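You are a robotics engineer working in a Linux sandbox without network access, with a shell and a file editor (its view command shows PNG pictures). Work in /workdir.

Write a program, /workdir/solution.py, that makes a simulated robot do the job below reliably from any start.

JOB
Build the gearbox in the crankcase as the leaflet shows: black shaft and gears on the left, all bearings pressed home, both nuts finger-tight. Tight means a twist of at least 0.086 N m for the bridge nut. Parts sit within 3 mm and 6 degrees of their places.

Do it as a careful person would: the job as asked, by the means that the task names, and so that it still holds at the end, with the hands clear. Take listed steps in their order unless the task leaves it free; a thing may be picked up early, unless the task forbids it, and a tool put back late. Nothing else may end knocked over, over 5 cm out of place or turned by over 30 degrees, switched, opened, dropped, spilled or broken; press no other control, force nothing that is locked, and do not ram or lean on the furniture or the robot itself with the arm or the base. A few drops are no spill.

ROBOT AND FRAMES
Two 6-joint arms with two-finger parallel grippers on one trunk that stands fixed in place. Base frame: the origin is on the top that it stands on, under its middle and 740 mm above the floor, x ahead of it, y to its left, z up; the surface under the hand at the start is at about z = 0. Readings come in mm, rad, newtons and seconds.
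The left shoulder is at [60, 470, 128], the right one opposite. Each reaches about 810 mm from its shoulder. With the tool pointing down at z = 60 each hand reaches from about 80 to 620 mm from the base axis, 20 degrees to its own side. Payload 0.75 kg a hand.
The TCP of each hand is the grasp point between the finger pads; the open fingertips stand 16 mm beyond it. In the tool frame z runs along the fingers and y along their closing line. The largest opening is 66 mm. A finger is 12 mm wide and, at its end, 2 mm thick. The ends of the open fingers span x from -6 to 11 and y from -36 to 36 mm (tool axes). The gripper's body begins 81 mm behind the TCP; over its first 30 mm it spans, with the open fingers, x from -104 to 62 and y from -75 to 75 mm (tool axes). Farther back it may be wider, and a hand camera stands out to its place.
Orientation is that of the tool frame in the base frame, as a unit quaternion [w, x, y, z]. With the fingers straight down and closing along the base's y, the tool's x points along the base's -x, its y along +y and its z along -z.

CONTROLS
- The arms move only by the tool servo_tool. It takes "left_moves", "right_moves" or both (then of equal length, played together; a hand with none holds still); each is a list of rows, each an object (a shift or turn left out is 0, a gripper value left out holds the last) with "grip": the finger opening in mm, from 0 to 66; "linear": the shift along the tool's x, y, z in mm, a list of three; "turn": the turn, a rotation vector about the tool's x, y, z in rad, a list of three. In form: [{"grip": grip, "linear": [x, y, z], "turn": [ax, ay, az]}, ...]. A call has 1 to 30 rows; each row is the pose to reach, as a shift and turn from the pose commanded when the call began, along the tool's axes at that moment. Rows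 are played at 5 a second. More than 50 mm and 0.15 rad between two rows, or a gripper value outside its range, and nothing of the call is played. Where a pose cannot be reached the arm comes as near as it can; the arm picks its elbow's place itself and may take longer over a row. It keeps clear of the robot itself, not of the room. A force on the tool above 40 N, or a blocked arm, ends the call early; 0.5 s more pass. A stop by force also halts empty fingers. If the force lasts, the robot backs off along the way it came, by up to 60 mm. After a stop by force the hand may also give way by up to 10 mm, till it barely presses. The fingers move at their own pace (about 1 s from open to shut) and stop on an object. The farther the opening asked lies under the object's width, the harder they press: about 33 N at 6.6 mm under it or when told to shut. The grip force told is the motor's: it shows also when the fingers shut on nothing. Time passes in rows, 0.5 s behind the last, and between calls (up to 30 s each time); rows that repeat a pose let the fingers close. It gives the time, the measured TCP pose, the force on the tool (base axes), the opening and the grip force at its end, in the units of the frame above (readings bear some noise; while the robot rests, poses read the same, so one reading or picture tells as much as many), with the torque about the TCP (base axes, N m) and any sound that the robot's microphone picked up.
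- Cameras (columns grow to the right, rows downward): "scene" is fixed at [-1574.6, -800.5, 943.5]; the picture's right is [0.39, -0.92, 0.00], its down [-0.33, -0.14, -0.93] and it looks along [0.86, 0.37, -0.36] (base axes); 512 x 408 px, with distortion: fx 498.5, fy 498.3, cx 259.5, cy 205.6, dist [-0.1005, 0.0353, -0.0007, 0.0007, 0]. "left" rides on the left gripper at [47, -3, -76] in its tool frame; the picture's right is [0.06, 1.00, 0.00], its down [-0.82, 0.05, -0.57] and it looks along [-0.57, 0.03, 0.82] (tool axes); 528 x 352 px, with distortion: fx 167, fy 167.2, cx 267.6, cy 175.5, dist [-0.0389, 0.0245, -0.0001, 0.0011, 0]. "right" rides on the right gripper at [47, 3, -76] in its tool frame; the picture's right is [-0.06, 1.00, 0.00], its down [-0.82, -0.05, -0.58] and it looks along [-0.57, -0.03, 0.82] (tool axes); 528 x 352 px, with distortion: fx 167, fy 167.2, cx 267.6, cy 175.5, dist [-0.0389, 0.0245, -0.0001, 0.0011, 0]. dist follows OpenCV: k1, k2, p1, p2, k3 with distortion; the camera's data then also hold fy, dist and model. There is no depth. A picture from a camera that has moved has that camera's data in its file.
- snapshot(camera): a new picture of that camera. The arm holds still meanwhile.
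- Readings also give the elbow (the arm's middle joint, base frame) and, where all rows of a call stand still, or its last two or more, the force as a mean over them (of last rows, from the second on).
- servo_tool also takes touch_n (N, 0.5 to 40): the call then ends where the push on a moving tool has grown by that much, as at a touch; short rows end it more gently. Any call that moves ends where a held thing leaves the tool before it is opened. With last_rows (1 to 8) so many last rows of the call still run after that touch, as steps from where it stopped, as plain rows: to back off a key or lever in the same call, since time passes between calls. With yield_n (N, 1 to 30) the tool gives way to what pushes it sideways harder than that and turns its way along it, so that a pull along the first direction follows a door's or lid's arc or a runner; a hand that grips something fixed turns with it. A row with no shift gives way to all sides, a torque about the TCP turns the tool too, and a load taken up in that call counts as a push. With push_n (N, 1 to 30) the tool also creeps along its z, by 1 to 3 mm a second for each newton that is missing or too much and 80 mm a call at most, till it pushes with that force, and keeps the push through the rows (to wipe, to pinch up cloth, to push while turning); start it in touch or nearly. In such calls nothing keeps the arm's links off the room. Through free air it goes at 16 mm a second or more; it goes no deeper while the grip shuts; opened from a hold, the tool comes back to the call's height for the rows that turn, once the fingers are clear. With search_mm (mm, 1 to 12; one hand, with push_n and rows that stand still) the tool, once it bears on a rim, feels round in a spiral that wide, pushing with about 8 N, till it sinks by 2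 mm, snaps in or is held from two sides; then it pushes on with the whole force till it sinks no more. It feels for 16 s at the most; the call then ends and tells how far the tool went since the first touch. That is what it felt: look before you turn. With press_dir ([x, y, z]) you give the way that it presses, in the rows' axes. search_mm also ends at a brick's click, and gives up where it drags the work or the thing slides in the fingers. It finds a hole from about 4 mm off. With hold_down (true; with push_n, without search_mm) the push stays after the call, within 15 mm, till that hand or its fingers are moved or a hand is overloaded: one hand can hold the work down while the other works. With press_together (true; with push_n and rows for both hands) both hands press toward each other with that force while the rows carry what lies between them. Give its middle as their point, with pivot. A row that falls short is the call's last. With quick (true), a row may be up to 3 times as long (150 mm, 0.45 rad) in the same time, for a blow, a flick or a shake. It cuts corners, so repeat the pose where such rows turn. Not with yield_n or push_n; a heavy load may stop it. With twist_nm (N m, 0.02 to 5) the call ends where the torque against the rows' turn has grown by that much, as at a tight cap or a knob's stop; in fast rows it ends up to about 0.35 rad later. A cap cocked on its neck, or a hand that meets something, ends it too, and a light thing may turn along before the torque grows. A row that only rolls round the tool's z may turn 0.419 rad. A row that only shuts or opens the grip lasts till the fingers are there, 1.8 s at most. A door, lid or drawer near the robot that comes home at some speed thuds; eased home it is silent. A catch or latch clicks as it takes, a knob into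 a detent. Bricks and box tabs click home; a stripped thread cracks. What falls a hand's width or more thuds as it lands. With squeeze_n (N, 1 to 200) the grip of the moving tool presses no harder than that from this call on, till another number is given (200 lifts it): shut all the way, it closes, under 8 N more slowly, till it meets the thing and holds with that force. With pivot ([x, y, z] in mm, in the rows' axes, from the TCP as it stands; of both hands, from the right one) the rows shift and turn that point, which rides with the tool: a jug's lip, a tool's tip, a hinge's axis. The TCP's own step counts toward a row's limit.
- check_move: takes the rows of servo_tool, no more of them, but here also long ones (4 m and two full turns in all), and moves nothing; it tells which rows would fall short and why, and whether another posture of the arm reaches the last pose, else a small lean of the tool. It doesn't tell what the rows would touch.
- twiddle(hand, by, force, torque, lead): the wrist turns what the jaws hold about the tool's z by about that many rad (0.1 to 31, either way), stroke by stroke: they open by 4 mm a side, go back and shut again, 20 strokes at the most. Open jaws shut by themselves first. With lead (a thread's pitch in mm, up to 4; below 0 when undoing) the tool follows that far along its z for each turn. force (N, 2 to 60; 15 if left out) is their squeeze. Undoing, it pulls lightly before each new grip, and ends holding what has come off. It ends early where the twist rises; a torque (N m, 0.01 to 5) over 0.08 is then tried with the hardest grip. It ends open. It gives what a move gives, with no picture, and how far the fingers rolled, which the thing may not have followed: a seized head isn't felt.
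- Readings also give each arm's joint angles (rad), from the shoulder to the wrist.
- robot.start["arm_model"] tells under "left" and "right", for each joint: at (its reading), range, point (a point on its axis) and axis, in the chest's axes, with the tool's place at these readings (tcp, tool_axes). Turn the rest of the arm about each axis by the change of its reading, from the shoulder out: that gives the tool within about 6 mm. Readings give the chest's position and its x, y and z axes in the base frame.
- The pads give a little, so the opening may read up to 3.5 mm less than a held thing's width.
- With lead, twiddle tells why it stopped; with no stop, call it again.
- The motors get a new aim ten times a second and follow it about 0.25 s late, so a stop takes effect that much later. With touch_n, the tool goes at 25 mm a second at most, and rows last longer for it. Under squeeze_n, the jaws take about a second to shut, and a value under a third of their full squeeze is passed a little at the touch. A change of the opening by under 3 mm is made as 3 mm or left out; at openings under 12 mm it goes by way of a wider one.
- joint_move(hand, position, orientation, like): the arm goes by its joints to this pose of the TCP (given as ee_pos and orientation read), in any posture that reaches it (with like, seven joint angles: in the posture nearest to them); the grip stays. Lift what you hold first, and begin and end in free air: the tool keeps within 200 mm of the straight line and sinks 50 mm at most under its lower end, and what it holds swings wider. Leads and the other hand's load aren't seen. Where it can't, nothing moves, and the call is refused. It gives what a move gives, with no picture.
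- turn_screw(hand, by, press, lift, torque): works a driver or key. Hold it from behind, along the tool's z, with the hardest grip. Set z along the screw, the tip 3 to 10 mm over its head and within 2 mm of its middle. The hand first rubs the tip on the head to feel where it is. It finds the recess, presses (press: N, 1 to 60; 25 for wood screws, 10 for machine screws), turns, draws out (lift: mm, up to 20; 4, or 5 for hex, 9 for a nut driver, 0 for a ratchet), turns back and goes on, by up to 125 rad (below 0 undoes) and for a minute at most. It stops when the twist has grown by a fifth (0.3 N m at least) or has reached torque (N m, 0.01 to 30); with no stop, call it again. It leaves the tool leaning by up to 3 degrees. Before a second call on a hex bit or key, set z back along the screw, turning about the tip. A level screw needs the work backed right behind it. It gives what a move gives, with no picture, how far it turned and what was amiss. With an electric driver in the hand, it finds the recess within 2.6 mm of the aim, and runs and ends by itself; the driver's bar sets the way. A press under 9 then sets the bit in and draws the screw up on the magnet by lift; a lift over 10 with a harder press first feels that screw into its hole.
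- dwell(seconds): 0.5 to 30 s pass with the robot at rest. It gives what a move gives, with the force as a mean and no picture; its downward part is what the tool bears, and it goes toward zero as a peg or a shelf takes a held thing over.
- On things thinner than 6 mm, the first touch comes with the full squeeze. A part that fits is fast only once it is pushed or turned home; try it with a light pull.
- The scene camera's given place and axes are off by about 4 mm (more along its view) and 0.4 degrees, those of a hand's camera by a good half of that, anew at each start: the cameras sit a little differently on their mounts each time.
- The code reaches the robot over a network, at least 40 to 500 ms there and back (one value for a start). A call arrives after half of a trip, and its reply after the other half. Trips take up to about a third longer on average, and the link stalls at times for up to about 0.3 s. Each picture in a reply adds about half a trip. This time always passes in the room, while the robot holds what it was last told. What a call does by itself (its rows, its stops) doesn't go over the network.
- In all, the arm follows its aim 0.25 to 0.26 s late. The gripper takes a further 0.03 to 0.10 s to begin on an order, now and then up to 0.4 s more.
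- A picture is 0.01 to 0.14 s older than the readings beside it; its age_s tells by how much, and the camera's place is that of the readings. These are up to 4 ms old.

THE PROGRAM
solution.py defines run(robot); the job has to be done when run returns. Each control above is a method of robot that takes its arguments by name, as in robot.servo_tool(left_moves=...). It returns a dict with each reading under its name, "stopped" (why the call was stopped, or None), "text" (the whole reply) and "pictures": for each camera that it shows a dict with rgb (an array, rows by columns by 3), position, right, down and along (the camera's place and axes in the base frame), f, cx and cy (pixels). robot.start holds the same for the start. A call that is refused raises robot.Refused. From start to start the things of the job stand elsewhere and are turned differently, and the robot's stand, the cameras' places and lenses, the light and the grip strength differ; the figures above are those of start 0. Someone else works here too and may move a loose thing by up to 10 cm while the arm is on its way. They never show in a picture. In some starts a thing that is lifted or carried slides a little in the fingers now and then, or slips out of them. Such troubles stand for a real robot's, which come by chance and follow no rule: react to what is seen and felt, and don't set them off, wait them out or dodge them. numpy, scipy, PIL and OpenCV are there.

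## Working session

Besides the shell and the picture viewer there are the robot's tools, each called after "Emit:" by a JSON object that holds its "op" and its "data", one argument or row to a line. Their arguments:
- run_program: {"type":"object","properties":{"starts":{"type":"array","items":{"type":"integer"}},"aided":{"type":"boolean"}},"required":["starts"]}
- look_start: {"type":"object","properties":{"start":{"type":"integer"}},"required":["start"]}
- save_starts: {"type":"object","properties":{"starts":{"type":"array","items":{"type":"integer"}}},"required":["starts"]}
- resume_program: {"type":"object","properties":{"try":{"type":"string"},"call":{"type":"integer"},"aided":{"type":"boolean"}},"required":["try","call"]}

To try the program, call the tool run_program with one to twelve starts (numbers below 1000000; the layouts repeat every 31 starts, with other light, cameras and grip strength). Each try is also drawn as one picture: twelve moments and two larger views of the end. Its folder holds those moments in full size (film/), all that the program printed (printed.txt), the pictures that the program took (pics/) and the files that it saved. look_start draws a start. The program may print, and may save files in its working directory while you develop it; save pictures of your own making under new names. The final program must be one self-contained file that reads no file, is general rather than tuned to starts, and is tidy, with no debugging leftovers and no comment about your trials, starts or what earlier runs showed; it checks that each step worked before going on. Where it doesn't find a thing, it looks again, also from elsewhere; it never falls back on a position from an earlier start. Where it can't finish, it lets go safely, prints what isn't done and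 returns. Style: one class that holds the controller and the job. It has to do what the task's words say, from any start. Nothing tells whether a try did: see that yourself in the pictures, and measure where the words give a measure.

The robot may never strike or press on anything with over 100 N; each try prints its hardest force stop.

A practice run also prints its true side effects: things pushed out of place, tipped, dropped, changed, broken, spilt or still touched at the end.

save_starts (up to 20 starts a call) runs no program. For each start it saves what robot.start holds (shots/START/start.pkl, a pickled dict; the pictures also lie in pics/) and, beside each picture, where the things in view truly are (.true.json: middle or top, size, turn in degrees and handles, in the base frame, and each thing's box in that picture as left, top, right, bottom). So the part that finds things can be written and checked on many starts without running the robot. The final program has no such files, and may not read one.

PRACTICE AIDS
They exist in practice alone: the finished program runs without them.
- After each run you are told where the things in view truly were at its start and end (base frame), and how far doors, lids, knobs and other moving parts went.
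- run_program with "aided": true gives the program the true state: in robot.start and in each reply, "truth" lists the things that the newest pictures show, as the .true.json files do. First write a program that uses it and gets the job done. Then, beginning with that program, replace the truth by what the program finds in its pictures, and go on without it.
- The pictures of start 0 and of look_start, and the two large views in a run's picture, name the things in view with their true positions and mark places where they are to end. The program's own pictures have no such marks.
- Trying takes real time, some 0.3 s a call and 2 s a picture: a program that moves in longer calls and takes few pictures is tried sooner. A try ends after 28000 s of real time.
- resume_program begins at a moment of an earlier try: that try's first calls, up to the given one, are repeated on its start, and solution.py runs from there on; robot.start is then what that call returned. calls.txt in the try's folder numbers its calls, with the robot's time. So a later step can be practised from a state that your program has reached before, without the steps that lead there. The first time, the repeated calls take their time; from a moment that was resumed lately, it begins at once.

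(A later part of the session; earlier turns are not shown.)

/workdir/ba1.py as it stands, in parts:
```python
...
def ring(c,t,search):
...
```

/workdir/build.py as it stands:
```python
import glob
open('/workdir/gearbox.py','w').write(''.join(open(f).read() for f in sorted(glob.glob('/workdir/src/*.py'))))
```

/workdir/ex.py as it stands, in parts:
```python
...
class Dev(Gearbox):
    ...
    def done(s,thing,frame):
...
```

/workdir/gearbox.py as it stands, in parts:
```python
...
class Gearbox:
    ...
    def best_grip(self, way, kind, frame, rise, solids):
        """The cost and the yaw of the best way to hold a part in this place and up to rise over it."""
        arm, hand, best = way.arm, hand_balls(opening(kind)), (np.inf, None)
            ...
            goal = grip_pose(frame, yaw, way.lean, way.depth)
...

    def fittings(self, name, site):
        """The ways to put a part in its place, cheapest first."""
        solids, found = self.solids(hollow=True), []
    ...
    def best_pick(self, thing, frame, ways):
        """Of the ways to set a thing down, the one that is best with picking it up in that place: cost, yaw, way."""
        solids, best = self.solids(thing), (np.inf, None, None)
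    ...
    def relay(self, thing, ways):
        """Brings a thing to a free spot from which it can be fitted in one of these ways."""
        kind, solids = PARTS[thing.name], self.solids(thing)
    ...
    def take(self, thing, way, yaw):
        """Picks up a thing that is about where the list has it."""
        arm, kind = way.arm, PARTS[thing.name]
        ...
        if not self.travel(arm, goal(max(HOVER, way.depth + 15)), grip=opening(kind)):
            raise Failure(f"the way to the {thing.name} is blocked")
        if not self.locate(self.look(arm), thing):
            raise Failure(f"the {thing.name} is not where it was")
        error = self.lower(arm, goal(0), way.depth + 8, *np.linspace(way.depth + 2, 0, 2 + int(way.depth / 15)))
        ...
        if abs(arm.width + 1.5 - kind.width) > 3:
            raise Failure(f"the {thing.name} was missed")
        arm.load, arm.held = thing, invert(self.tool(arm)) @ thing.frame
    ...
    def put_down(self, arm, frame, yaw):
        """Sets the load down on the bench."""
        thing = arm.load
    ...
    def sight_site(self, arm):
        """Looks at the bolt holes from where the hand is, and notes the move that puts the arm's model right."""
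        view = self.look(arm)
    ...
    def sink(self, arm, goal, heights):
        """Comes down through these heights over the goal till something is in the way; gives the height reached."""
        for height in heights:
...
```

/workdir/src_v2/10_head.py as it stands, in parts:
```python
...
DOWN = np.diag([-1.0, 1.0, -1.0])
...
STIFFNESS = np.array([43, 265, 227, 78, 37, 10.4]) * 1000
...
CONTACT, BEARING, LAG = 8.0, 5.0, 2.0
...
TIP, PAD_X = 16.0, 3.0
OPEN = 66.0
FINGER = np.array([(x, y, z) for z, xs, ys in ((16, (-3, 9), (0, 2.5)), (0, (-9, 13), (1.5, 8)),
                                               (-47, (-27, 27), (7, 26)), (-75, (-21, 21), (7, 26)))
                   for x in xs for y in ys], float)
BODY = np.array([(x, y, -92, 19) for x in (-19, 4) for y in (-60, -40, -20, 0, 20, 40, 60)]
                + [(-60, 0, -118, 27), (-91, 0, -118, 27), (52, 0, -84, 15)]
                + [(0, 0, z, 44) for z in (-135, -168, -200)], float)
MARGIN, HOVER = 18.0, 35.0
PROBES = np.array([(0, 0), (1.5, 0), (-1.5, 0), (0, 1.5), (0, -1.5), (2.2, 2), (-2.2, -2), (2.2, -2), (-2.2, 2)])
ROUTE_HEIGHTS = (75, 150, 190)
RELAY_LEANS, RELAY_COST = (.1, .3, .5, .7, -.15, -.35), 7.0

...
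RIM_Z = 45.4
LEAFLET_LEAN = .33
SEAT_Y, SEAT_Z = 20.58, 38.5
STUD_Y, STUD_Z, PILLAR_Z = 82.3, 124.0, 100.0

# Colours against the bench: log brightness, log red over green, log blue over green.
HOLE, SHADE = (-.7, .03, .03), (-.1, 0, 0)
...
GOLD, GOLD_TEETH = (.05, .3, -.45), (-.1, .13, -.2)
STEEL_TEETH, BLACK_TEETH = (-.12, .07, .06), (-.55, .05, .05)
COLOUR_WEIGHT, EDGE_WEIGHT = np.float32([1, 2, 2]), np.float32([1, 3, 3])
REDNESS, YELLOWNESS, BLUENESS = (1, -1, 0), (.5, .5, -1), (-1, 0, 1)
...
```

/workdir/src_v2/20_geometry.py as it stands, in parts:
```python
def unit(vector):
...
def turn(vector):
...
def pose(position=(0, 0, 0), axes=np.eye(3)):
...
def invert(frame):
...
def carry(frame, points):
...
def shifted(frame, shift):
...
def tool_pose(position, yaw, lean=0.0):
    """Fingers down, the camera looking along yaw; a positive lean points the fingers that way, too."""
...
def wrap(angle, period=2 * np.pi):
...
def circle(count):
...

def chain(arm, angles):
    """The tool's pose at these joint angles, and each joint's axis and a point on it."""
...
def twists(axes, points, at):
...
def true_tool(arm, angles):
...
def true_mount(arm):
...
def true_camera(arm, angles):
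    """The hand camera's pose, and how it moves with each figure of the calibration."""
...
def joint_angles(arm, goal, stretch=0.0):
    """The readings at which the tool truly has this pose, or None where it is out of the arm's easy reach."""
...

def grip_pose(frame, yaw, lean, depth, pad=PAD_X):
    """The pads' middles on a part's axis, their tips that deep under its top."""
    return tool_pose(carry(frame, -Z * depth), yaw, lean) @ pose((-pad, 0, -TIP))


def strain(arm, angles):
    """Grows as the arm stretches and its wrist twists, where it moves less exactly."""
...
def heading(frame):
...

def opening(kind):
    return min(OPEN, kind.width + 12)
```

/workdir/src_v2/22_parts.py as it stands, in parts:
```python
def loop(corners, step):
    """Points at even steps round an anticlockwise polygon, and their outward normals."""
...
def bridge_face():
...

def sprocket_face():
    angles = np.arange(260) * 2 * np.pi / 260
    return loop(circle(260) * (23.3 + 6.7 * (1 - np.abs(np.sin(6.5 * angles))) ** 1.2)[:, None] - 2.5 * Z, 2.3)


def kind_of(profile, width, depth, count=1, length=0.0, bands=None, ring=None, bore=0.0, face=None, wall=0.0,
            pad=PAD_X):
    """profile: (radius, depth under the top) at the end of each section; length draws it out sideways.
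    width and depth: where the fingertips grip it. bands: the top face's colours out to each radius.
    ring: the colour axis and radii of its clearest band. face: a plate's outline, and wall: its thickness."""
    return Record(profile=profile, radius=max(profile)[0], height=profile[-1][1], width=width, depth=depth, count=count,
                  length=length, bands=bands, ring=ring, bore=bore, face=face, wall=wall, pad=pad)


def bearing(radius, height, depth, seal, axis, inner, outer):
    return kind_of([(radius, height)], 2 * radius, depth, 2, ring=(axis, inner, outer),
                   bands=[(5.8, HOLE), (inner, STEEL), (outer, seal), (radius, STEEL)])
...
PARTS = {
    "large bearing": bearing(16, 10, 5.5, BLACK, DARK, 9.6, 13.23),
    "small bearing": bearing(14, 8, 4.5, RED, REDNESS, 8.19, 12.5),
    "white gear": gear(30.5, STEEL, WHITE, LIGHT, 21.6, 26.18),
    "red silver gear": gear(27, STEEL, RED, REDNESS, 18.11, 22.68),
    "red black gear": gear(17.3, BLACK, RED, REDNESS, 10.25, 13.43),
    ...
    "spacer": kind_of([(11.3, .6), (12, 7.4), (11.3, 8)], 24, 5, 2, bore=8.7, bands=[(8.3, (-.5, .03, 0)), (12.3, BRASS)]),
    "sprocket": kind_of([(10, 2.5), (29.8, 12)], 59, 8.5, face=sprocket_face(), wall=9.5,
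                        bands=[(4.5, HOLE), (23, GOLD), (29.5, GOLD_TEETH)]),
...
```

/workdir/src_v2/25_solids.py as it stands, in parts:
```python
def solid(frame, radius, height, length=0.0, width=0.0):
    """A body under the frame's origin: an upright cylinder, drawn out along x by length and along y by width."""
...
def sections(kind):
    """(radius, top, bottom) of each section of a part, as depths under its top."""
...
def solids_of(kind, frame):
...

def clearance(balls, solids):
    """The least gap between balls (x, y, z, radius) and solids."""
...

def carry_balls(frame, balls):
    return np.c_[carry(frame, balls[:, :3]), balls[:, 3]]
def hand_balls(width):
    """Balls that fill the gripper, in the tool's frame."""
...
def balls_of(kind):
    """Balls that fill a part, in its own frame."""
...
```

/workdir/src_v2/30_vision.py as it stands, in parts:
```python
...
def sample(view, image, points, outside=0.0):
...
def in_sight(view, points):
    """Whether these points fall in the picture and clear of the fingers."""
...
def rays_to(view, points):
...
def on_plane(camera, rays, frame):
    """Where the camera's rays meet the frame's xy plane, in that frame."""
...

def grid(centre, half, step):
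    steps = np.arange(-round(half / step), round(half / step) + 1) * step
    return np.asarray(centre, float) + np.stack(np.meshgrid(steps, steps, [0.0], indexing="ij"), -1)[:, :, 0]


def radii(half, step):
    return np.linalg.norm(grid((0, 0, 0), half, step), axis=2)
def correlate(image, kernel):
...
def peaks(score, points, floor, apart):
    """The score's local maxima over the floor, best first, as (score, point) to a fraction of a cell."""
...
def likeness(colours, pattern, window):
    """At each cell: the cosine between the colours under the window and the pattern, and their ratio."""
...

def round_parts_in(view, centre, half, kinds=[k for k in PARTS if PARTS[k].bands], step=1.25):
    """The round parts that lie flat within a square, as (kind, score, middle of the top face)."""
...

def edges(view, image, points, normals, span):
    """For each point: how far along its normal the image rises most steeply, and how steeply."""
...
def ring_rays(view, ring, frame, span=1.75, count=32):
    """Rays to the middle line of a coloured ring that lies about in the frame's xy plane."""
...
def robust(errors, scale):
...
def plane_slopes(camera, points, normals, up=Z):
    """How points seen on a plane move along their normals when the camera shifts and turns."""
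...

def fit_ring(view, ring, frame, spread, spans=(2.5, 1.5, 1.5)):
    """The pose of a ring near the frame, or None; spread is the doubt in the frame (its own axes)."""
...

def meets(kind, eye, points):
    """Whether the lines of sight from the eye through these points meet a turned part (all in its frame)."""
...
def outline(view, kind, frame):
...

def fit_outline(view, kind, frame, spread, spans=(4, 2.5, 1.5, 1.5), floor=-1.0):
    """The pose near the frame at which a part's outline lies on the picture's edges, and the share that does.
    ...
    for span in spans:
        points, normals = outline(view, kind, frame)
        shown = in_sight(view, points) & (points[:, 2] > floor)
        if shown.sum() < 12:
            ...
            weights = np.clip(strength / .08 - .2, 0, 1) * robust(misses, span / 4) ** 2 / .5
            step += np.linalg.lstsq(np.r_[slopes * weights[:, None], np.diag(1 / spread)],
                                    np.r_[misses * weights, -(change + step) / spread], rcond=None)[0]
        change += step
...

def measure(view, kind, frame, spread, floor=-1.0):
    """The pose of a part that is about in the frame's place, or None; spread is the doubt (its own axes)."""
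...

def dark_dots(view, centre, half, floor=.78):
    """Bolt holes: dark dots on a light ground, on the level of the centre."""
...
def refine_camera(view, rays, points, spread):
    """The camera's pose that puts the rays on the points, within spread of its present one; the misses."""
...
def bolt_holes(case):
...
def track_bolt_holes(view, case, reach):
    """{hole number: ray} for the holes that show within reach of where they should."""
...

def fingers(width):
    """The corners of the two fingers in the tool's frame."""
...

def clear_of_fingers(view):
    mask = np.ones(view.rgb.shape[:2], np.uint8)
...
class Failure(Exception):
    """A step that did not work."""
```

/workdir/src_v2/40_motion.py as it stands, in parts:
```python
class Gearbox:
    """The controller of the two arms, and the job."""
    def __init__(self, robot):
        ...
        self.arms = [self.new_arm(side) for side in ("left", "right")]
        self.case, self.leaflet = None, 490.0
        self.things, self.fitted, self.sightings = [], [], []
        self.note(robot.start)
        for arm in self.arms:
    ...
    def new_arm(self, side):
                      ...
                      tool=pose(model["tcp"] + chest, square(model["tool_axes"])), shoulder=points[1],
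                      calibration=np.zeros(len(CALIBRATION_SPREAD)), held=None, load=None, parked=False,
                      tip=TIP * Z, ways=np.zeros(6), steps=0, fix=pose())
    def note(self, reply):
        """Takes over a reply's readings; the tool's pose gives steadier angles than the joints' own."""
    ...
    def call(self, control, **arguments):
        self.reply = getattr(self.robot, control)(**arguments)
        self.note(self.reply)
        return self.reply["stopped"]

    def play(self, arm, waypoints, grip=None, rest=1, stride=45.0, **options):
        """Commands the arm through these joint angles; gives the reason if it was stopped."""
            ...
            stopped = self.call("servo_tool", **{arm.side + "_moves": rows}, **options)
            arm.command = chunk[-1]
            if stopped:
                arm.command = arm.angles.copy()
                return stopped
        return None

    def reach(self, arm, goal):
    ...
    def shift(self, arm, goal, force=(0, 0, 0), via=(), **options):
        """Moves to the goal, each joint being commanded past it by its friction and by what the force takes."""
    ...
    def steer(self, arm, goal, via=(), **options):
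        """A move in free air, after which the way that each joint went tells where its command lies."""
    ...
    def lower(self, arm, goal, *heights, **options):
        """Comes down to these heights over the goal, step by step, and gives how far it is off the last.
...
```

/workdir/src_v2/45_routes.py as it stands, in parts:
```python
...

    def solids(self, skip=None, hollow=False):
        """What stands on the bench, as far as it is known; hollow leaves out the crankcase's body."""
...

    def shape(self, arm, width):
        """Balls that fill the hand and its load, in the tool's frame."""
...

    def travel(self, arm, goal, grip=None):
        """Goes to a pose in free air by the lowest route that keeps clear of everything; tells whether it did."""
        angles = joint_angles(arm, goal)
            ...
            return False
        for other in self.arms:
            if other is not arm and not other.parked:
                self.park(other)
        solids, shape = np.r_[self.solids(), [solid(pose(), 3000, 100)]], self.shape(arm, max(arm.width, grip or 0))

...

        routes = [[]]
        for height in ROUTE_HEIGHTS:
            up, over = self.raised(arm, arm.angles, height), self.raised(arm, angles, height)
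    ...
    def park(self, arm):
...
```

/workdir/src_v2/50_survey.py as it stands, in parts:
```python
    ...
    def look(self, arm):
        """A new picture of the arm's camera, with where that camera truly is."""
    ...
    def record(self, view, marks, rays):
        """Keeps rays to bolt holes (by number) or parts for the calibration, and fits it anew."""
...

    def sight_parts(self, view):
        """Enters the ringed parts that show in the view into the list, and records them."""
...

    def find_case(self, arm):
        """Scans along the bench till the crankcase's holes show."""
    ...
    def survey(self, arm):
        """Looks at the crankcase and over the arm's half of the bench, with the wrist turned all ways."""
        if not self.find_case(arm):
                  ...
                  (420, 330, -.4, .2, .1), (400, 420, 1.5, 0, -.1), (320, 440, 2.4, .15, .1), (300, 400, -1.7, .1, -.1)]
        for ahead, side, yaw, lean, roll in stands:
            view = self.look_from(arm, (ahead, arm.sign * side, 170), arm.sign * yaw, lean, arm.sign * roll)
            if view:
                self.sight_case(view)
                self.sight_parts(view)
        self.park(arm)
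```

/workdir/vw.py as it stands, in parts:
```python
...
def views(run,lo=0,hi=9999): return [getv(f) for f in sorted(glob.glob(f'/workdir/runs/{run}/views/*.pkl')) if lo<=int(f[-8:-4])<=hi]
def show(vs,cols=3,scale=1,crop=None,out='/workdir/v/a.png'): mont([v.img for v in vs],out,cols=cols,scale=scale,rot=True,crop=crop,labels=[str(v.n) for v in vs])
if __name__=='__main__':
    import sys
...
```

View /workdir/v/a.png

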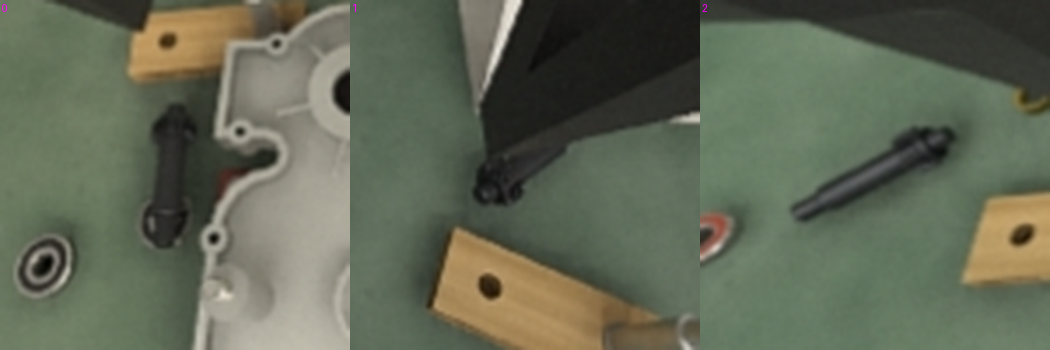

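```bash
cd /workdir
python3 - <<'EOF'
def sub(p,a,b,n=1):
    s=open(p).read(); assert a in s,(p,a); open(p,'w').write(s.replace(a,b) if n==0 else s.replace(a,b,n))
def cut(p,a,b,new):
    s=open(p).read(); i=s.index(a); j=len(s) if b is None else s.index(b,i); open(p,'w').write(s[:i]+new+s[j:])
H,G,P,S,V='src/10_head.py','src/20_geometry.py','src/22_parts.py','src/25_solids.py','src/30_vision.py'
sub(H,'RELAY_LEANS, RELAY_COST = (.1, .3, .5, .7, -.15, -.35), 7.0','''RELAY_LEANS, SIDE_LEANS = (.1, .3, .5, .7, -.15, -.35), (.85, 1.0, 1.3, 1.6, 1.9, -.8, -1.3, -1.6, -1.9)
TWISTS = [.09 * count * way for count in range(1, 7) for way in (1, -1)]
ATTEMPTS = 8

# How far a part may be from where it is thought to be: shifts and turns.
FLAT, ASKEW = (3, 3, .1, .002, .002, .1), (3, 3, 3, .1, .1, .1)
IN_HAND, ON_AXIS = (2.5, .5, 2.5, .03, .1, .03), (.4, .4, 3, .08, .08, .1)''')
sub(H,'STUD_Y, STUD_Z, PILLAR_Z = 82.3, 124.0, 100.0','''STUD_Y, STUD_Z, PILLAR_Z = 82.3, 124.0, 100.0
BOARD_FOOT = 7.5
PITCH, TORQUE = 1.25, .13''')
sub(H,'COLOUR_WEIGHT, EDGE','''BENCH_TINT, DARK_TINT = ((-.6, -.06, -.06), (.4, .06, .06)), ((-9, -9, -9), (-.45, 9, 9))
STEEL_TINT, WOOD_TINT = ((-.5, .05, -.02), (9, .4, .4)), ((-.4, .25, -9), (9, 9, -.08))
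COLOUR_WEIGHT, EDGE''')
cut(G,'\n\ndef grip_pose','def strain','')
sub(G,'''def opening(kind):''','''def lies(frame):
    return frame[2, 2] < .7


def opening(kind):''')
cut(P,'def sprocket_face','def bearing','''def sprocket_face():
    angles = np.arange(260) * 2 * np.pi / 260
    return loop(circle(260) * (30 - 7.3 * np.abs(np.sin(6.5 * angles)))[:, None] - 4 * Z, 2.3)


def kind_of(profile, width, depth, count=1, length=0.0, bands=None, ring=None, tint=None, bore=0.0, face=None, wall=0.0,
            pad=PAD_X):
    """profile: (radius, depth under the top) at the end of each section; length draws it out sideways.
    width, depth and pad: where the fingertips grip it. bands: the top face's colours out to each radius.
    ring: the colour axis and radii of its clearest band. tint: the range of its colours.
    face: a plate's outline, and wall: its thickness."""
    return Record(profile=profile, radius=max(profile)[0], height=profile[-1][1], width=width, depth=depth, count=count,
                  length=length, bands=bands, ring=ring, tint=tint, bore=bore, face=face, wall=wall, pad=pad)


''')
cut(P,'    "sprocket": kind_of',None,'''    "sprocket": kind_of([(10, 4), (29.8, 12)], 59, 9, face=sprocket_face(), wall=6,
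                        bands=[(4.5, HOLE), (23, GOLD), (29.5, GOLD_TEETH)]),
    "nut": kind_of([(5.8, .7), (6.5, 8.2), (8.4, 10)], 12.5, 5.5, 2, bands=[(8.5, (-.9, .1, .13))], pad=0),
    "bridge": kind_of([(20.5, 10)], 41, 7, length=145, tint=STEEL_TINT, face=bridge_face()),
    "board": kind_of([(22, 16)], 44, 0, length=84, tint=WOOD_TINT, wall=16,
                     face=loop(np.array([(60, 22, 0), (-60, 22, 0), (-60, -22, 0), (60, -22, 0)]), 4)),
    "main shaft": kind_of([(5, .8), (6, 15), (7.5, 15.8), (8.5, 59.5), (13.5, 71.5), (10.5, 74.5), (6, 83)], 17, 38,
                          tint=DARK_TINT),
    "output shaft": kind_of([(4.3, 1.5), (5.8, 29), (7.5, 29.8), (8.5, 85.5), (10.5, 88.5), (6, 97)], 17, 46,
                            tint=STEEL_TINT),
}


def step_of(name, y, top, mouth, over=0.0, floor=None, depth=None, release=.5, slack=LAG, mesh=-9.0,
            leans=(0, .15, .3, .45), upright=4, relay=7):
    """y and top: the part's place in the crankcase. mouth: the height at which its foot meets what takes it.
    over: what it has to be carried over. floor: what the fingertips stay over. depth: how deep they grip it.
    release and slack: how far over its place it is let go. mesh: from this height down, teeth may stop it.
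    leans: the tool's; upright and relay: the costs of leaning and of setting it down on the way."""
    kind = PARTS[name]
    return Record(name=name, place=pose((-.2, y, top), turn(Z * np.pi / 2)), entry=mouth + kind.height - top,
                  rise=max(mouth + 6, over) + kind.height + 12 - top, floor=floor, depth=depth or kind.depth,
                  release=release, slack=slack, mesh=mesh, leans=leans, upright=upright, relay=relay)


def leaflet_steps():
    """The steps of the leaflet, in its order."""
    ends = {-SEAT_Y: 128.5, SEAT_Y: 114.5}
    gears = [("white gear", -SEAT_Y, 55)] + [(f"{colour} {body} gear", y, top)
                                             for colour, top in (("red", 67), ("yellow", 79), ("blue", 91))
                                             for body, y in (("silver", -SEAT_Y), ("black", SEAT_Y))]
    pressed = {"depth": 4, "leans": (0, .1, .2, .3), "upright": 30}
    return ([step_of("large bearing", y, 40, SEAT_Z, floor=SEAT_Z, **pressed) for y in ends]
            + [step_of(name, y, ends[y], 40, 50, leans=(0, .15, .3, .45, .6, .75, .9, 1.0, -.8), upright=1, relay=20)
               for name, y in zip(("output shaft", "main shaft"), ends)]
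            + [step_of(name, y, top, 99.5, ends[y], mesh=14) for name, y, top in gears]
            + [step_of("spacer", y, 99, 99.5, ends[y]) for y in ends]
            + [step_of("bridge", 0, 110, STUD_Z, max(ends.values()))]
            + [step_of("small bearing", y, 112, ends[y], floor=110, slack=4, **pressed) for y in ends]
            + [step_of("nut", y, 120, STUD_Z, release=9, leans=(0,)) for y in (-STUD_Y, STUD_Y)]
            + [step_of("sprocket", -SEAT_Y, 124, ends[-SEAT_Y], mesh=20, leans=(0, .15, .3), upright=15)])
''')
cut(S,'def clearance','def carry_balls','''def gaps_to(points, solids):
    """Each point's distance from the nearest solid."""
    solids = np.asarray(solids)
    frames = solids[:, :12].reshape(-1, 3, 4)
    over = np.abs(frames[..., :3] @ points.reshape(-1, 3).T + frames[..., 3:]) - solids[:, 12:15, None]
    aside, above = np.hypot(*np.maximum(over[:, :2], 0).transpose(1, 0, 2)) - solids[:, 15:], over[:, 2]
    gaps = np.hypot(np.maximum(aside, 0), np.maximum(above, 0)) + np.minimum(np.maximum(aside, above), 0)
    return gaps.min(0).reshape(points.shape[:-1])


def clearance(balls, solids):
    """The least gap between balls (x, y, z, radius) and solids."""
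    return (gaps_to(balls[:, :3], solids) - balls[:, 3]).min()


def middle(kind, frame):
    return carry(frame, -Z * kind.height / 2)


def lowest(kind, frame):
    """The height of a part's lowest point."""
    drop = max(depth * frame[2, 2] + radius * np.hypot(*frame[2, :2]) for radius, *ends in sections(kind) for depth in ends)
    return frame[2, 3] - drop - abs(frame[2, 0]) * kind.length / 2


def resting(kind, point, yaw=0.0, tilt=0.0):
    """The pose of a part whose middle is over the point and whose lowest point is level with it."""
    frame = pose(point, turn(Z * yaw) @ turn(Y * tilt)) @ pose(Z * kind.height / 2)
    return shifted(frame, Z * (point[2] - lowest(kind, frame)))


def side_tilt(kind):
    """The tilt at which a part lies on its side."""
    return min(np.radians(range(75, 106)), key=lambda tilt: middle(kind, resting(kind, 0 * Z, 0, tilt))[2])


def fingers(width):
    """The corners of the two fingers in the tool's frame."""
    one = FINGER + Y * width / 2
    return np.array([one, one * (1, -1, 1)])


def tip_height(tool, width):
    return carry(tool, fingers(width))[..., 2].min()


def grip_pose(kind, frame, yaw, way, floor=None):
    """The tool's pose with the pads on a part's axis, and how far it had to be raised to keep them off the floor."""
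    tool = frame @ tool_pose(-Z * way.depth, yaw, way.lean) @ pose((-kind.pad, 0, -TIP))
    lift = (floor or lowest(kind, frame)) + 1.5 - tip_height(tool, kind.width)
    return shifted(tool, Z * max(lift, -3 if lies(frame) else 0)), max(lift, 0)


''')
cut(V,'def fingers(width)','def clear_of_fingers','')
cut(V,'def round_parts_in','def edges','''def tinted(view, tint):
    return ((view.colours > tint[0]) & (view.colours < tint[1])).all(2).astype(np.float32)


def seen_from_above(view, points):
    return in_sight(view, points) & (unit(points - view.camera[:3, 3])[..., 2] < -.6)


def round_parts_in(view, names, centre, half, step=1.4):
    """The round parts that lie flat within a square, as (name, score, frame)."""
    points = grid(np.add(centre, 9 * Z), half + 36, step)
    colours, usable = sample(view, view.colours, points), seen_from_above(view, points)
    found = []
    for name in names:
        kind = PARTS[name]
        distance = radii(kind.radius + 5, step)
        pattern = np.full(distance.shape + (3,), SHADE, np.float32)
        for radius, colour in kind.bands[::-1]:
            pattern[distance < radius] = colour
        window = distance < kind.radius + (5 if name == "nut" else 2)
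        score, strength = likeness(colours, cv2.GaussianBlur(pattern, (0, 0), 1.1 / step), window)
        whole = correlate(usable.astype(np.float32), window / window.sum()) > .9
        for value, point in peaks(score * whole * (strength > .5), points, .76, 9):
            top = pose(np.add(centre, Z * (kind.height if kind.ring else .6 * kind.height)))
            point = carry(top, on_plane(view.camera, rays_to(view, point), top))
            found.append((name, value, resting(kind, np.r_[point[:2], centre[2]])))
    kept = []
    for name, value, frame in sorted(found, key=lambda entry: -entry[1] - .002 * PARTS[entry[0]].radius):
        if all(np.linalg.norm(frame[:2, 3] - other[:2, 3]) > .8 * (PARTS[name].radius + PARTS[rival].radius)
               for rival, _, other in kept):
            kept.append((name, value, frame))
    return kept


def shapes_in(view, kind, tint, tilt, centre, half, step=2.5):
    """Where a part's silhouette fills a patch of that tint if it rests at that tilt, as (score, frame), best first."""
    yaws = np.arange(0, 3.1 if kind.length else 6.2 if tilt else .1, np.pi / 18)
    stances = [resting(kind, Z * centre[2], yaw, tilt) for yaw in yaws]
    rise, size = 2 * (middle(kind, stances[0])[2] - centre[2]), np.hypot(kind.length / 2 + kind.radius, kind.height / 2) + 8
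    levels = centre[2] + np.linspace(0, rise, 1 + 2 * max(1, int(rise / 14)))[1::2]
    mask, points = np.where(view.clear, tinted(view, tint), .5).astype(np.float32), grid(centre, half + size, step)
    slices = [sample(view, mask, points + Z * (level - centre[2]), .5) for level in levels]
    usable, found = seen_from_above(view, points) & (np.abs(points - centre).max(2) < half), []
    for stance in stances:
        cuts = gaps_to(np.array([grid(Z * level, size, step) for level in levels]), solids_of(kind, stance))
        inside, around = cuts < 0, (cuts > 2) & (cuts < 7)
        score = sum(map(correlate, slices, inside / inside.sum() - around / around.sum())) * usable
        if score.max() > .4:
            found += [(value, shifted(stance, point * (1, 1, 0))) for value, point in peaks(score, points, .4, 13)]
    return sorted(found, key=lambda entry: -entry[0])


''')
cut(V,'def fit_ring','def meets','''def fit_ring(view, ring, frame, restraint, spans=(2.5, 1.5, 1.5)):
    """The pose of a ring near the frame, and the share of it that shows there."""
    radius, start, change = (ring[1] + ring[2]) / 2, frame, np.zeros(6)
    for span in spans:
        rays = ring_rays(view, ring, frame, span)
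        if len(rays) < 12:
            return frame, 0.0
        for _ in range(4):
            seen = on_plane(view.camera, rays, frame)
            errors = np.linalg.norm(seen, axis=1) - radius
            along = plane_slopes(invert(frame) @ view.camera, seen, unit(seen))[:, :3]
            weights = robust(errors, .4) / .2
            slopes = np.r_[np.c_[along, np.cross(seen, along)] * weights[:, None], restraint]
            change += np.linalg.lstsq(slopes, np.r_[errors * weights, -restraint @ change], rcond=None)[0]
            frame = start @ pose(change[:3], turn(change[3:]))
    return frame, (np.abs(errors) < .45).sum() / 26


''')
cut(V,'def fit_outline','        points, normals = outline(view','''def fit_outline(view, kind, frame, restraint, floor, spans=(4, 2.5, 1.5, 1.5)):
    """The pose near the frame at which a part's outline lies on the picture's edges, and the share that does."""
    start, change = frame, np.zeros(6)
    for span in spans:
''')
sub(V,'''np.diag(1 / spread)],
                                    np.r_[misses * weights, -(change + step) / spread], rcond=None)[0]''','''restraint],
                                    np.r_[misses * weights, -restraint @ (change + step)], rcond=None)[0]''')
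cut(V,'def measure','def dark_dots','''def measure(view, kind, frames, spread, axes=np.eye(3), floor=-1.0):
    """The pose of a part that is about in one of these frames, or None, and how well it fits.

    spread is the doubt in the frames along and about the axes; what lies under the floor's height is hidden."""
    if kind is PARTS["sprocket"]:
        frames = [frame @ pose(axes=turn(Z * quarter * np.pi / 26)) for frame in frames for quarter in (0, 1, -1, 2)]
    best = (None, .45)
    for frame in frames:
        restraint = np.kron(np.eye(2), axes.T @ frame[:3, :3]) / np.array(spread)[:, None]
        facing = unit(carry(invert(frame), view.camera[:3, 3]))[2] > .45
        if kind.ring and facing:
            fit = fit_ring(view, kind.ring, frame, restraint)
        else:
            fit = fit_outline(view, kind, frame, restraint, floor)
        best = max(best, fit, key=lambda entry: entry[1])
    return best


''')
EOF
sed -n 1,200p src/20_geometry.py | tail -32
```

```text
    angles = solve_chain(arm, goal, seed)
    if angles is None:
        return None
    angles -= arm.calibration[5:11]
    room = np.minimum(angles - arm.limits[:, 0], arm.limits[:, 1] - angles)
    return angles if room.min() > .14 - stretch / 150 else None


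def rows_between(arm, start, goal, stride):
    """How many rows a move between two sets of joint angles needs."""
    tools = [chain(arm, angles)[0] for angles in np.linspace(start, goal, 5)]
    steps = np.array([difference(after, before) for before, after in zip(tools, tools[1:])]) * 4
    return 1 + int(max(np.linalg.norm(steps[:, :3], axis=1).max() / stride,
                       np.linalg.norm(steps[:, 3:], axis=1).max() / .135))


def strain(arm, angles):
    """Grows as the arm stretches and its wrist twists, where it moves less exactly."""
    wrist = chain(arm, angles)[2][4] - arm.shoulder
    return (max(0, np.linalg.norm(wrist) - 440) / 90) ** 2 + .08 * angles[5] ** 2 + .3 * angles[3] ** 2


def heading(frame):
    return np.arctan2(frame[1, 0], frame[0, 0])


def lies(frame):
    return frame[2, 2] < .7


def opening(kind):
    return min(OPEN, kind.width + 12)
```

```bash
cd /workdir; cat > ed.py <<'EOF'
def sub(p,a,b,n=1):
    s=open(p).read(); assert a in s,(p,a); open(p,'w').write(s.replace(a,b) if n==0 else s.replace(a,b,n))
def cut(p,a,b,new):
    s=open(p).read(); i=s.index(a); j=len(s) if b is None else s.index(b,i); open(p,'w').write(s[:i]+new+s[j:])
H,G,P,S,V,M,R,U,L,D,F,J=['/workdir/src/'+f for f in '10_head.py 20_geometry.py 22_parts.py 25_solids.py 30_vision.py 40_motion.py 45_routes.py 50_survey.py 55_planning.py 60_handling.py 65_fitting.py 70_job.py'.split()]
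EOF
python3 - <<'EOF'
from ed import *
sub(V,'restraint, floor, spans','restraint, spans'); sub(V,' & (points[:, 2] > floor)',''); sub(V,'restraint, floor)','restraint)')
sub(V,'axes=np.eye(3), floor=-1.0','axes=np.eye(3)'); sub(V,'''    spread is the doubt in the frames along and about the axes; what lies under the floor's height is hidden."""''','''    spread is the doubt in the frames, along and about the axes."""''')
sub(M,'''        self.case, self.leaflet = None, 490.0
        self.things, self.fitted, self.sightings = [], [], []
''','''        self.case, self.snapped = None, False
        self.things, self.fitted, self.sightings, self.last_seen = [], [], [], {}
        self.far_bench, self.walls = np.zeros(FAR_BENCH.shape[:2]), []
''')
sub(M,'held=None, load=None, parked=False,','held=None, load=None, way=None, parked=False,')
sub(M,'''        self.note(self.reply)
        return self.reply["stopped"]
''','''        self.note(self.reply)
        self.snapped |= "snap" in self.reply["text"]
        return self.reply["stopped"]
''')
sub(M,'''            arm.command = chunk[-1]
            if stopped:
                arm.command = arm.angles.copy()
                return stopped
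''','''            arm.command = arm.angles.copy() if stopped else chunk[-1]
            if arm.load and arm.width < 5:
                thing = self.unload(arm)
                self.forget(thing)
                raise Failure(f"the {thing.name} slipped out of the fingers")
            if stopped:
                return stopped
''')
cut(R,'    def solids(','    def shape(','''    def fixtures(self, hollow=False):
        """The solids that stay where they are; hollow leaves out the crankcase's body."""
        found = [solid(pose(600 * Z), 50, 600)] + self.walls
        for arm in self.arms:
            foot = arm.shoulder * (1, 1, 0)
            found += [solid(pose(foot + 75 * Z), 115, 75), solid(pose(foot + 190 * Z), 85, 190)]
        if self.case is not None:
            for side in (STUD_Y, -STUD_Y):
                found += [solid(self.case @ pose((0, side, top)), radius, top) for radius, top in ((10, PILLAR_Z), (4, STUD_Z))]
            if not hollow:
                found += [solid(self.case @ pose((-4, 0, RIM_Z)), 20, RIM_Z, 85, 175),
                          solid(self.case @ pose((106, 44, RIM_Z)), 20, RIM_Z, 78, 96),
                          solid(self.case @ pose((0, 0, 12)), 2, 12, 146, 226)]
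        return found

    def solids(self, skip=None, hollow=False):
        """All that stands on the bench, as far as it is known."""
        found = self.fixtures(hollow)
        for thing in self.things + self.fitted:
            if thing is not skip and not any(thing is arm.load for arm in self.arms):
                found += solids_of(PARTS[thing.name], thing.frame)
        return np.array(found)

''')
sub(R,'def travel(self, arm, goal, grip=None):','def travel(self, arm, goal, grip=None, room=-np.inf):')
sub(R,'''        """Goes to a pose in free air by the lowest route that keeps clear of everything; tells whether it did."""''','''        """Goes to a pose by the lowest route that keeps clear of everything, if it has that room; tells whether it did."""''')
sub(R,'''        for other in self.arms:
            if other is not arm and not other.parked:
                self.park(other)
''','')
sub(R,'''        routes = [[]]
''','''        if gap(angles) < room:
            return False
        for other in self.arms:
            if other is not arm and not other.parked:
                self.park(other)
        routes = [[]]
''')
sub(G,'''def chain(arm, angles):''','''def grid(centre, half, step):
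    steps = np.arange(-round(half / step), round(half / step) + 1) * step
    return np.asarray(centre, float) + np.stack(np.meshgrid(steps, steps, [0.0], indexing="ij"), -1)[:, :, 0]


def chain(arm, angles):''')
cut(V,'def grid(','def radii','')
sub(H,'LEAFLET_LEAN = .33\n','')
sub(H,'# Colours against','''# The far side of the bench, where the leaflet stands and leans back.
FAR_BENCH = np.stack(np.meshgrid(np.arange(470, 720, 10), np.arange(-715, 720, 10), [0.0], indexing="ij"), -1)[:, :, 0]
LEAFLET_LEAN = .33

# Colours against''')
cut(U,'    def sight_parts','    def find_case','''    def sight_rings(self, view):
        """Lists the ringed parts that show in the view, and records them."""
        found = self.take_stock(view, [name for name in PARTS if PARTS[name].ring])
        self.record(view, [thing for thing, _ in found], [rays_to(view, frame[:3, 3]) for _, frame in found])

''')
sub(U,'''        """Looks at the crankcase and over the arm's half of the bench, with the wrist turned all ways."""''','''        """Views of the crankcase and of the arm's half of the bench, with the wrist turned all ways."""''')
sub(U,'''        for ahead, side, yaw, lean, roll in stands:
''','''        views = []
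        for ahead, side, yaw, lean, roll in stands:
''')
sub(U,'''                self.sight_parts(view)
        self.park(arm)
''','''                self.sight_rings(view)
                views.append(view)
        return views
''')
open('/workdir/src/52_finding.py','w').write('''
    # Finding the parts.

    def sight_bench(self, view):
        """Puts up walls where the far side of the bench is hidden, as by the leaflet."""
        seen = in_sight(view, FAR_BENCH) & (np.linalg.norm(FAR_BENCH - view.camera[:3, 3], axis=2) < 500)
        self.far_bench += seen * (sample(view, tinted(view, BENCH_TINT), FAR_BENCH) - .4)
        hidden = ndimage.binary_opening(self.far_bench <= 0, np.ones((5, 9)))
        self.walls = []
        for first in range(0, hidden.shape[1], 4):
            rows = np.flatnonzero(hidden[:, first:first + 4].any(1))
            if len(rows):
                foot = pose(FAR_BENCH[rows[0], first:first + 4].mean(0), turn(Y * LEAFLET_LEAN))
                self.walls.append(solid(foot @ pose((25, 0, 310)), 5, 310, 55, 45))

    def confirm(self, view, name, frames):
        """The best of these guesses at a loose part's pose, put right by its edges, or None; and how well it fits."""
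        fits = [measure(view, PARTS[name], [frame], FLAT if frame[2, 2] > .9999 else ASKEW) for frame in frames]
        return max(fits, key=lambda fit: fit[1], default=(None, 0))

    def guesses(self, view, names):
        """Each thing in the view that looks like one of these parts: its name, and the poses that it may have."""
        centre, half, fixtures = view.camera[:3, 3] * (1, 1, 0), min(300, 1.2 * view.camera[2, 3]), self.fixtures()

        def free(name, frame):
            return gaps_to(middle(PARTS[name], frame)[None], fixtures)[0] > 0

        for name, _, frame in round_parts_in(view, [name for name in names if PARTS[name].bands], centre, half):
            if free(name, frame):
                yield name, [frame]
        for name in [name for name in names if PARTS[name].tint]:
            kind = PARTS[name]
            tilts = [0] if kind.length else [0, side_tilt(kind), side_tilt(kind) - .25]
            frames = [[frame for _, frame in shapes_in(view, kind, kind.tint, tilt, centre, half) if free(name, frame)][:2]
                      for tilt in tilts]
            boards = [part for board in self.loose("board") for part in solids_of(PARTS["board"], board.frame)]
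            if boards and not kind.length:
                frames[0] = [shifted(frame, Z * BOARD_FOOT * (gaps_to(frame[None, :3, 3] * (1, 1, 0), boards)[0] < 1))
                             for frame in frames[0]]
            yield name, sum(frames, [])

    def take_stock(self, view, names):
        """Enters those of these parts that show in the view into the list; gives each with its pose as seen."""
        found = []
        for name, frames in self.guesses(view, names):
            frame, share = self.confirm(view, name, frames)
            if frame is None:
                continue
            kind = PARTS[name]
            alike = [thing for thing in self.loose(name) if np.linalg.norm(thing.frame[:3, 3] - frame[:3, 3]) < 20]
            if not alike:
                alike = [Record(name=name, frame=frame, votes=0.0, doubt=np.inf)]
                self.things += alike
            thing, doubt = alike[0], np.linalg.norm(middle(kind, frame) - view.camera[:3, 3]) / share
            thing.votes += share
            if doubt < thing.doubt:
                thing.frame, thing.doubt = frame, doubt
            found.append((thing, frame))
        return found

    def weed(self):
        """Strikes from the list what lies within something surer, and what there are too many of."""
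        ranked, self.things = sorted(self.things, key=lambda thing: -thing.votes), []
        for thing in ranked:
            centre = middle(PARTS[thing.name], thing.frame)[None]
            if self.missing(thing.name) and all(gaps_to(centre, solids_of(PARTS[other.name], other.frame))[0] > 0
                                                for other in self.things):
                self.things.append(thing)

    def loose(self, name):
        return [thing for thing in self.things if thing.name == name]

    def missing(self, name):
        return PARTS[name].count > sum(thing.name == name for thing in self.things + self.fitted)

    def forget(self, thing):
        self.things = [other for other in self.things if other is not thing]
        self.last_seen[thing.name] = middle(PARTS[thing.name], thing.frame) * (1, 1, 0)

    def look_at(self, point, swing=0.0):
        """A view from over a point of the bench, from the side that swing chooses; None where no arm gets there."""
        for arm in sorted(self.arms, key=lambda arm: np.linalg.norm(point - arm.shoulder)):
            x, y, _ = point - arm.shoulder
            for lean, more in ((0, 0), (.3, 0), (0, 1), (0, -1), (.6, 0)):
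                goal = tool_pose(point, np.arctan2(y, x) + swing + more, lean) @ pose(-Z * 155 / np.cos(lean))
                if self.travel(arm, goal, grip=OPEN, room=10):
                    return self.look(arm)
        return None

    def search(self, name):
        """Looks for the missing parts of that name, first where one was last; tells whether all were found."""
        near = self.last_seen.get(name, self.case[:3, 3])
        points = [point for point in grid((320, 0, 0), 780, 130).reshape(-1, 3) if 50 < point[0] < 600]
        points.sort(key=lambda point: np.linalg.norm(point - near))
        for point, swing in [(near, 0), (near, 1.3), (near, -1.3)] + [(point, 0) for point in points]:
            if not self.missing(name):
                break
            view = self.look_at(point, swing)
            if view:
                self.sight_bench(view)
                self.take_stock(view, [name])
                self.weed()
        return not self.missing(name)

    def explore(self):
        """Calibrates the arms and lists what lies on the bench."""
        for view in [view for arm in self.arms for view in self.survey(arm)]:
            view.camera = true_camera(view.arm, view.angles)[0]
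            self.sight_bench(view)
            self.take_stock(view, [name for name in PARTS if not PARTS[name].ring])
        self.weed()
''')
EOF
cat > src/55_planning.py <<'EOF'

    # Choosing the arm and its grip.

    def best_grip(self, way, kind, frame, rise, solids, floor=None):
        """The cost and the yaw of the best way to hold a part in this place and up to rise over it."""
        arm, hand, best = way.arm, hand_balls(opening(kind)), (np.inf, None)
        for yaw in np.arange(0, 2 * np.pi - .01, np.pi if kind.length or lies(frame) else np.pi / 12):
            goal, lift = grip_pose(kind, frame, yaw, way, floor)
            if (carry(goal, BODY[:, :3])[:, 2] - BODY[:, 3]).min() < 8:
                continue
            gap = clearance(np.vstack([carry_balls(shifted(goal, Z * up), hand) for up in np.arange(0, rise, 15)]), solids)
            cost = 20 / (gap + .5) + way.upright * np.arccos(min(1, -goal[2, 2])) ** 2 + .1 * lift ** 2 if gap > 0 else np.inf
            if cost < best[0]:
                low, high = (joint_angles(arm, shifted(goal, Z * up)) for up in (0, rise - lift))
                if low is not None and high is not None:
                    best = min(best, (cost + strain(arm, high), yaw), key=lambda entry: entry[0])
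        return best

    def fittings(self, step, leans):
        """The ways to put a part in its place, cheapest first."""
        solids, found = self.solids(hollow=True), []
        for arm in self.arms:
            for lean in leans:
                way = Record(arm=arm, lean=lean, depth=step.depth, upright=step.upright)
                cost, way.yaw = self.best_grip(way, PARTS[step.name], step.frame, step.rise, solids, step.floor)
                way.cost, way.upright = 2 * cost, 0
                if way.yaw is not None:
                    found.append(way)
        if not found:
            raise Failure(f"the place of the {step.name} is out of reach")
        return sorted(found, key=lambda way: way.cost)

    def best_pick(self, thing, frame, ways):
        """Of the ways to set a thing down, the one that is best with picking it up in that place: cost, yaw, way."""
        solids, best = self.solids(thing), (np.inf, None, None)
        for way in ways:
            if way.cost < best[0]:
                cost, yaw = self.best_grip(way, PARTS[thing.name], frame, HOVER, solids)
                best = min(best, (cost + way.cost, yaw, way), key=lambda entry: entry[0])
        return best

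    def free_spots(self, thing, arms):
        """Poses on the bench with room for a thing, those that suit both arms first. Shafts are laid on their side."""
        kind, solids, found = PARTS[thing.name], self.solids(thing), []
        balls, tilt = balls_of(kind), side_tilt(kind) if kind.height > 3 * kind.radius else 0
        for point in grid((270, 0, 0), 420, 30).reshape(-1, 3):
            reaches = [np.linalg.norm((point - arm.shoulder)[:2]) for arm in arms]
            if 100 < point[0] < 450 and 230 < min(reaches) and max(reaches) < 600:
                x, y, _ = arms[1].shoulder - point
                for yaw in np.arctan2(y, x) + np.array([0, .5, -.5] if kind.length or tilt else [0]):
                    frame = resting(kind, point, yaw, tilt)
                    gap = clearance(carry_balls(frame, balls), solids)
                    if gap > 12:
                        found.append((max(max(reaches), 380) + 2500 / min(gap, 60), frame))
        return [frame for _, frame in sorted(found, key=lambda entry: entry[0])]

    def best_spot(self, thing, lift, ways):
        """Where to set down a thing that is held that way, to be fitted in one of these: cost, yaw, spot."""
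        solids, best, tried = self.solids(thing), (np.inf, None, None), 0
        for spot in self.free_spots(thing, (lift.arm, ways[0].arm))[:60]:
            cost, yaw = self.best_grip(lift, PARTS[thing.name], spot, HOVER, solids)
            if cost < best[0] - ways[0].cost:
                best = min(best, (cost + self.best_pick(thing, spot, ways)[0], yaw, spot), key=lambda entry: entry[0])
            tried += best[0] < np.inf
            if tried > 10:
                break
        return best

    def relay(self, thing, ways):
        """Brings a thing to a free spot from which it can be fitted in one of these ways."""
        kind, solids, picks = PARTS[thing.name], self.solids(thing), []
        for arm in self.arms:
            for lean in RELAY_LEANS + SIDE_LEANS:
                lift = Record(arm=arm, lean=lean, depth=kind.depth, upright=3)
                picks.append((*self.best_grip(lift, kind, thing.frame, HOVER, solids), lift))
        for cost, yaw, lift in sorted(picks, key=lambda pick: pick[0]):
            if cost < np.inf:
                _, down, spot = self.best_spot(thing, lift, ways)
                if spot is not None:
                    self.take(thing, lift, yaw)
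                    self.put_down(lift.arm, spot, down)
                    return
        raise Failure(f"the {thing.name} cannot be reached")

    def fetch(self, step):
        """Takes the step's part into the hand that is to fit it; gives the way to fit it."""
        if not self.search(step.name) and not self.loose(step.name):
            raise Failure(f"the {step.name} was not found")
        ways = self.fittings(step, step.leans)
        picks = [(*self.best_pick(thing, thing.frame, ways), thing) for thing in self.loose(step.name)]
        cost, yaw, way, thing = min(picks, key=lambda pick: pick[0])
        if cost > ways[0].cost + step.relay:
            self.relay(thing, ways)
            cost, yaw, way = self.best_pick(thing, thing.frame, ways)
        if way is None:
            raise Failure(f"the {step.name} lies awkwardly")
        self.take(thing, way, yaw)
        return way
EOF
cat > src/60_handling.py <<'EOF'

    # Picking up and carrying.

    def tool(self, arm):
        return true_tool(arm, arm.angles)

    def withdraw(self, arm, rise):
        self.steer(arm, shifted(self.tool(arm), Z * rise), stride=12)

    def take(self, thing, way, yaw):
        """Picks up a thing that is about where the list has it."""
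        arm, kind = way.arm, PARTS[thing.name]
        depth = kind.radius if lies(thing.frame) else way.depth
        hover = shifted(grip_pose(kind, thing.frame, yaw, way)[0], Z * max(HOVER, depth + 15))
        if not self.travel(arm, hover, grip=opening(kind)):
            raise Failure(f"the way to the {thing.name} is blocked")
        frame, _ = self.confirm(self.look(arm), thing.name, [thing.frame])
        if frame is None:
            self.forget(thing)
            raise Failure(f"the {thing.name} is not where it was")
        thing.frame, goal = frame, grip_pose(kind, frame, yaw, way)[0]
        if abs(self.lower(arm, goal, depth + 8, *np.linspace(depth + 2, 0, 2 + int(depth / 15)))[2]) > .8:
            self.lower(arm, goal, 0)
        self.play(arm, [], grip=0, rest=3, squeeze_n=200)
        if abs(arm.width + 1.5 - kind.width) > 3:
            self.play(arm, [], grip=opening(kind), rest=2)
            self.withdraw(arm, depth + 15)
            self.forget(thing)
            raise Failure(f"the {thing.name} was missed")
        arm.load, arm.way, arm.held = thing, way, invert(self.tool(arm)) @ frame
        arm.held[1, 3] = 0
        self.withdraw(arm, HOVER)

    def carrying(self, arm, frame, yaw):
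        """The tool's pose, about at this yaw to the frame, that holds its load in the frame's place."""
        axis = DOWN @ arm.held[:3, 2]
        tool = pose(axes=turn(Z * yaw) @ turn(unit(np.cross(axis, Z) + 1e-9) * np.arccos(min(1, axis[2]))) @ DOWN)
        if PARTS[arm.load.name].length:
            tool = pose(axes=turn(-Z * wrap(heading(tool @ arm.held), np.pi))) @ tool
        return frame @ shifted(tool, -(tool @ arm.held)[:3, 3])

    def measure_load(self, arm, view):
        """Notes how the load sits in the fingers; tells whether it was seen."""
        tool = view.camera @ invert(true_mount(arm))
        kind = PARTS[arm.load.name]
        frame, _ = measure(view, kind, [tool @ arm.held], IN_HAND, tool[:3, :3])
        if frame is None:
            slid = [tool @ pose((0, 0, TIP + slide), turn(Y * pivot)) @ pose(-Z * TIP) @ arm.held
                    for slide in (0, 4, 8) for pivot in (0, .25, -.25)]
            frame, _ = measure(view, kind, slid, IN_HAND, tool[:3, :3])
        if frame is not None:
            arm.held = invert(tool) @ frame
        return frame is not None

    def bring(self, arm, frame, rise, yaw):
        """Carries the load to that height over the frame's place, looks at it, and gives the tool's goal."""
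        if not self.travel(arm, self.carrying(arm, shifted(frame, Z * rise), yaw)):
            raise Failure(f"the way of the {arm.load.name} is blocked")
        self.measure_load(arm, self.sight_site(arm))
        return self.carrying(arm, frame, yaw)

    def unload(self, arm):
        thing = arm.load
        thing.frame, arm.load, arm.tip = self.tool(arm) @ arm.held, None, TIP * Z
        return thing

    def let_go(self, arm, spare):
        """Opens the fingers by that much more than their load's width; gives the thing."""
        thing = self.unload(arm)
        self.play(arm, [], grip=min(OPEN, PARTS[thing.name].width + spare), rest=2)
        return thing

    def put_down(self, arm, frame, yaw):
        """Sets the load down on the bench."""
        goal = self.bring(arm, frame, HOVER, yaw)
        arm.fix = pose()
        self.sink(arm, goal, (6, max(-.5, 1 - tip_height(goal, arm.width))))
        thing = self.let_go(arm, 12)
        thing.frame = shifted(frame, (thing.frame - frame)[:3, 3] * (1, 1, 0))
        self.withdraw(arm, HOVER)

    def sight_site(self, arm):
        """Looks at the bolt holes from where the hand is, and notes the move that puts the arm's model right."""
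        view = self.look(arm)
        rays, believed = track_bolt_holes(view, self.case, 4), view.camera
        if len(rays) >= 2:
            view.camera, _ = refine_camera(view, np.array(list(rays.values())), bolt_holes(self.case)[list(rays)],
                                           [1] * 3 + [.003] * 3)
        arm.fix = believed @ invert(view.camera)
        return view

    def sink(self, arm, goal, heights):
        """Comes down through these heights over the goal till something is in the way; gives the height reached."""
        for height in heights:
            for _ in range(3):
                lag = self.lower(arm, arm.fix @ goal, height)[2]
                if lag < LAG or arm.force[2] > BEARING:
                    break
            if lag > LAG:
                break
        return height + lag

    def push(self, arm, goal, force):
        """Presses straight down at the goal, slowly harder till something snaps, and lifts off."""
        goal = arm.fix @ goal
        self.lower(arm, goal, 6, 1.5)
        angles = self.reach(arm, goal)
        tool, axes, points = chain(arm, angles)
        load = -twists(axes, points, carry(tool, arm.tip))[2] / STIFFNESS
        start = arm.command + angles - arm.angles
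        for level in np.arange(0, force - 1, 5):
            stopped = self.play(arm, [start + load * (level + more) for more in (2.5, 5)], rest=2)
            if stopped or self.snapped:
                break
        self.shift(arm, shifted(goal, 10 * Z), via=[] if stopped else [start], stride=10)
EOF
cat > src/65_fitting.py <<'EOF'

    # Fitting the parts.

    def insert(self, way, step):
        """Lowers the load into its place. On a rim it tries again a little aside, on teeth a little turned."""
        arm, kind = way.arm, PARTS[step.name]
        for probe in PROBES:
            goal = shifted(self.bring(arm, step.frame, step.rise, way.yaw), np.r_[probe, 0])
            arm.tip = carry(arm.held, -Z * kind.height)
            release = max(step.release, (step.floor or 0) + .4 - tip_height(goal, kind.width))
            heights = np.r_[np.arange(step.entry + 12, step.rise - 10, 15)[::-1], step.entry + np.array([7, 2.5, -.5, -3, -6])]
            heights = np.r_[heights, [height for height in (42, 33, 24, 15, 11.5, 9, 5) if height < heights[-1] - 2]]
            heights = np.r_[heights[heights > release + 1.5], release]
            height = self.sink(arm, goal, heights)
            for twist in TWISTS:
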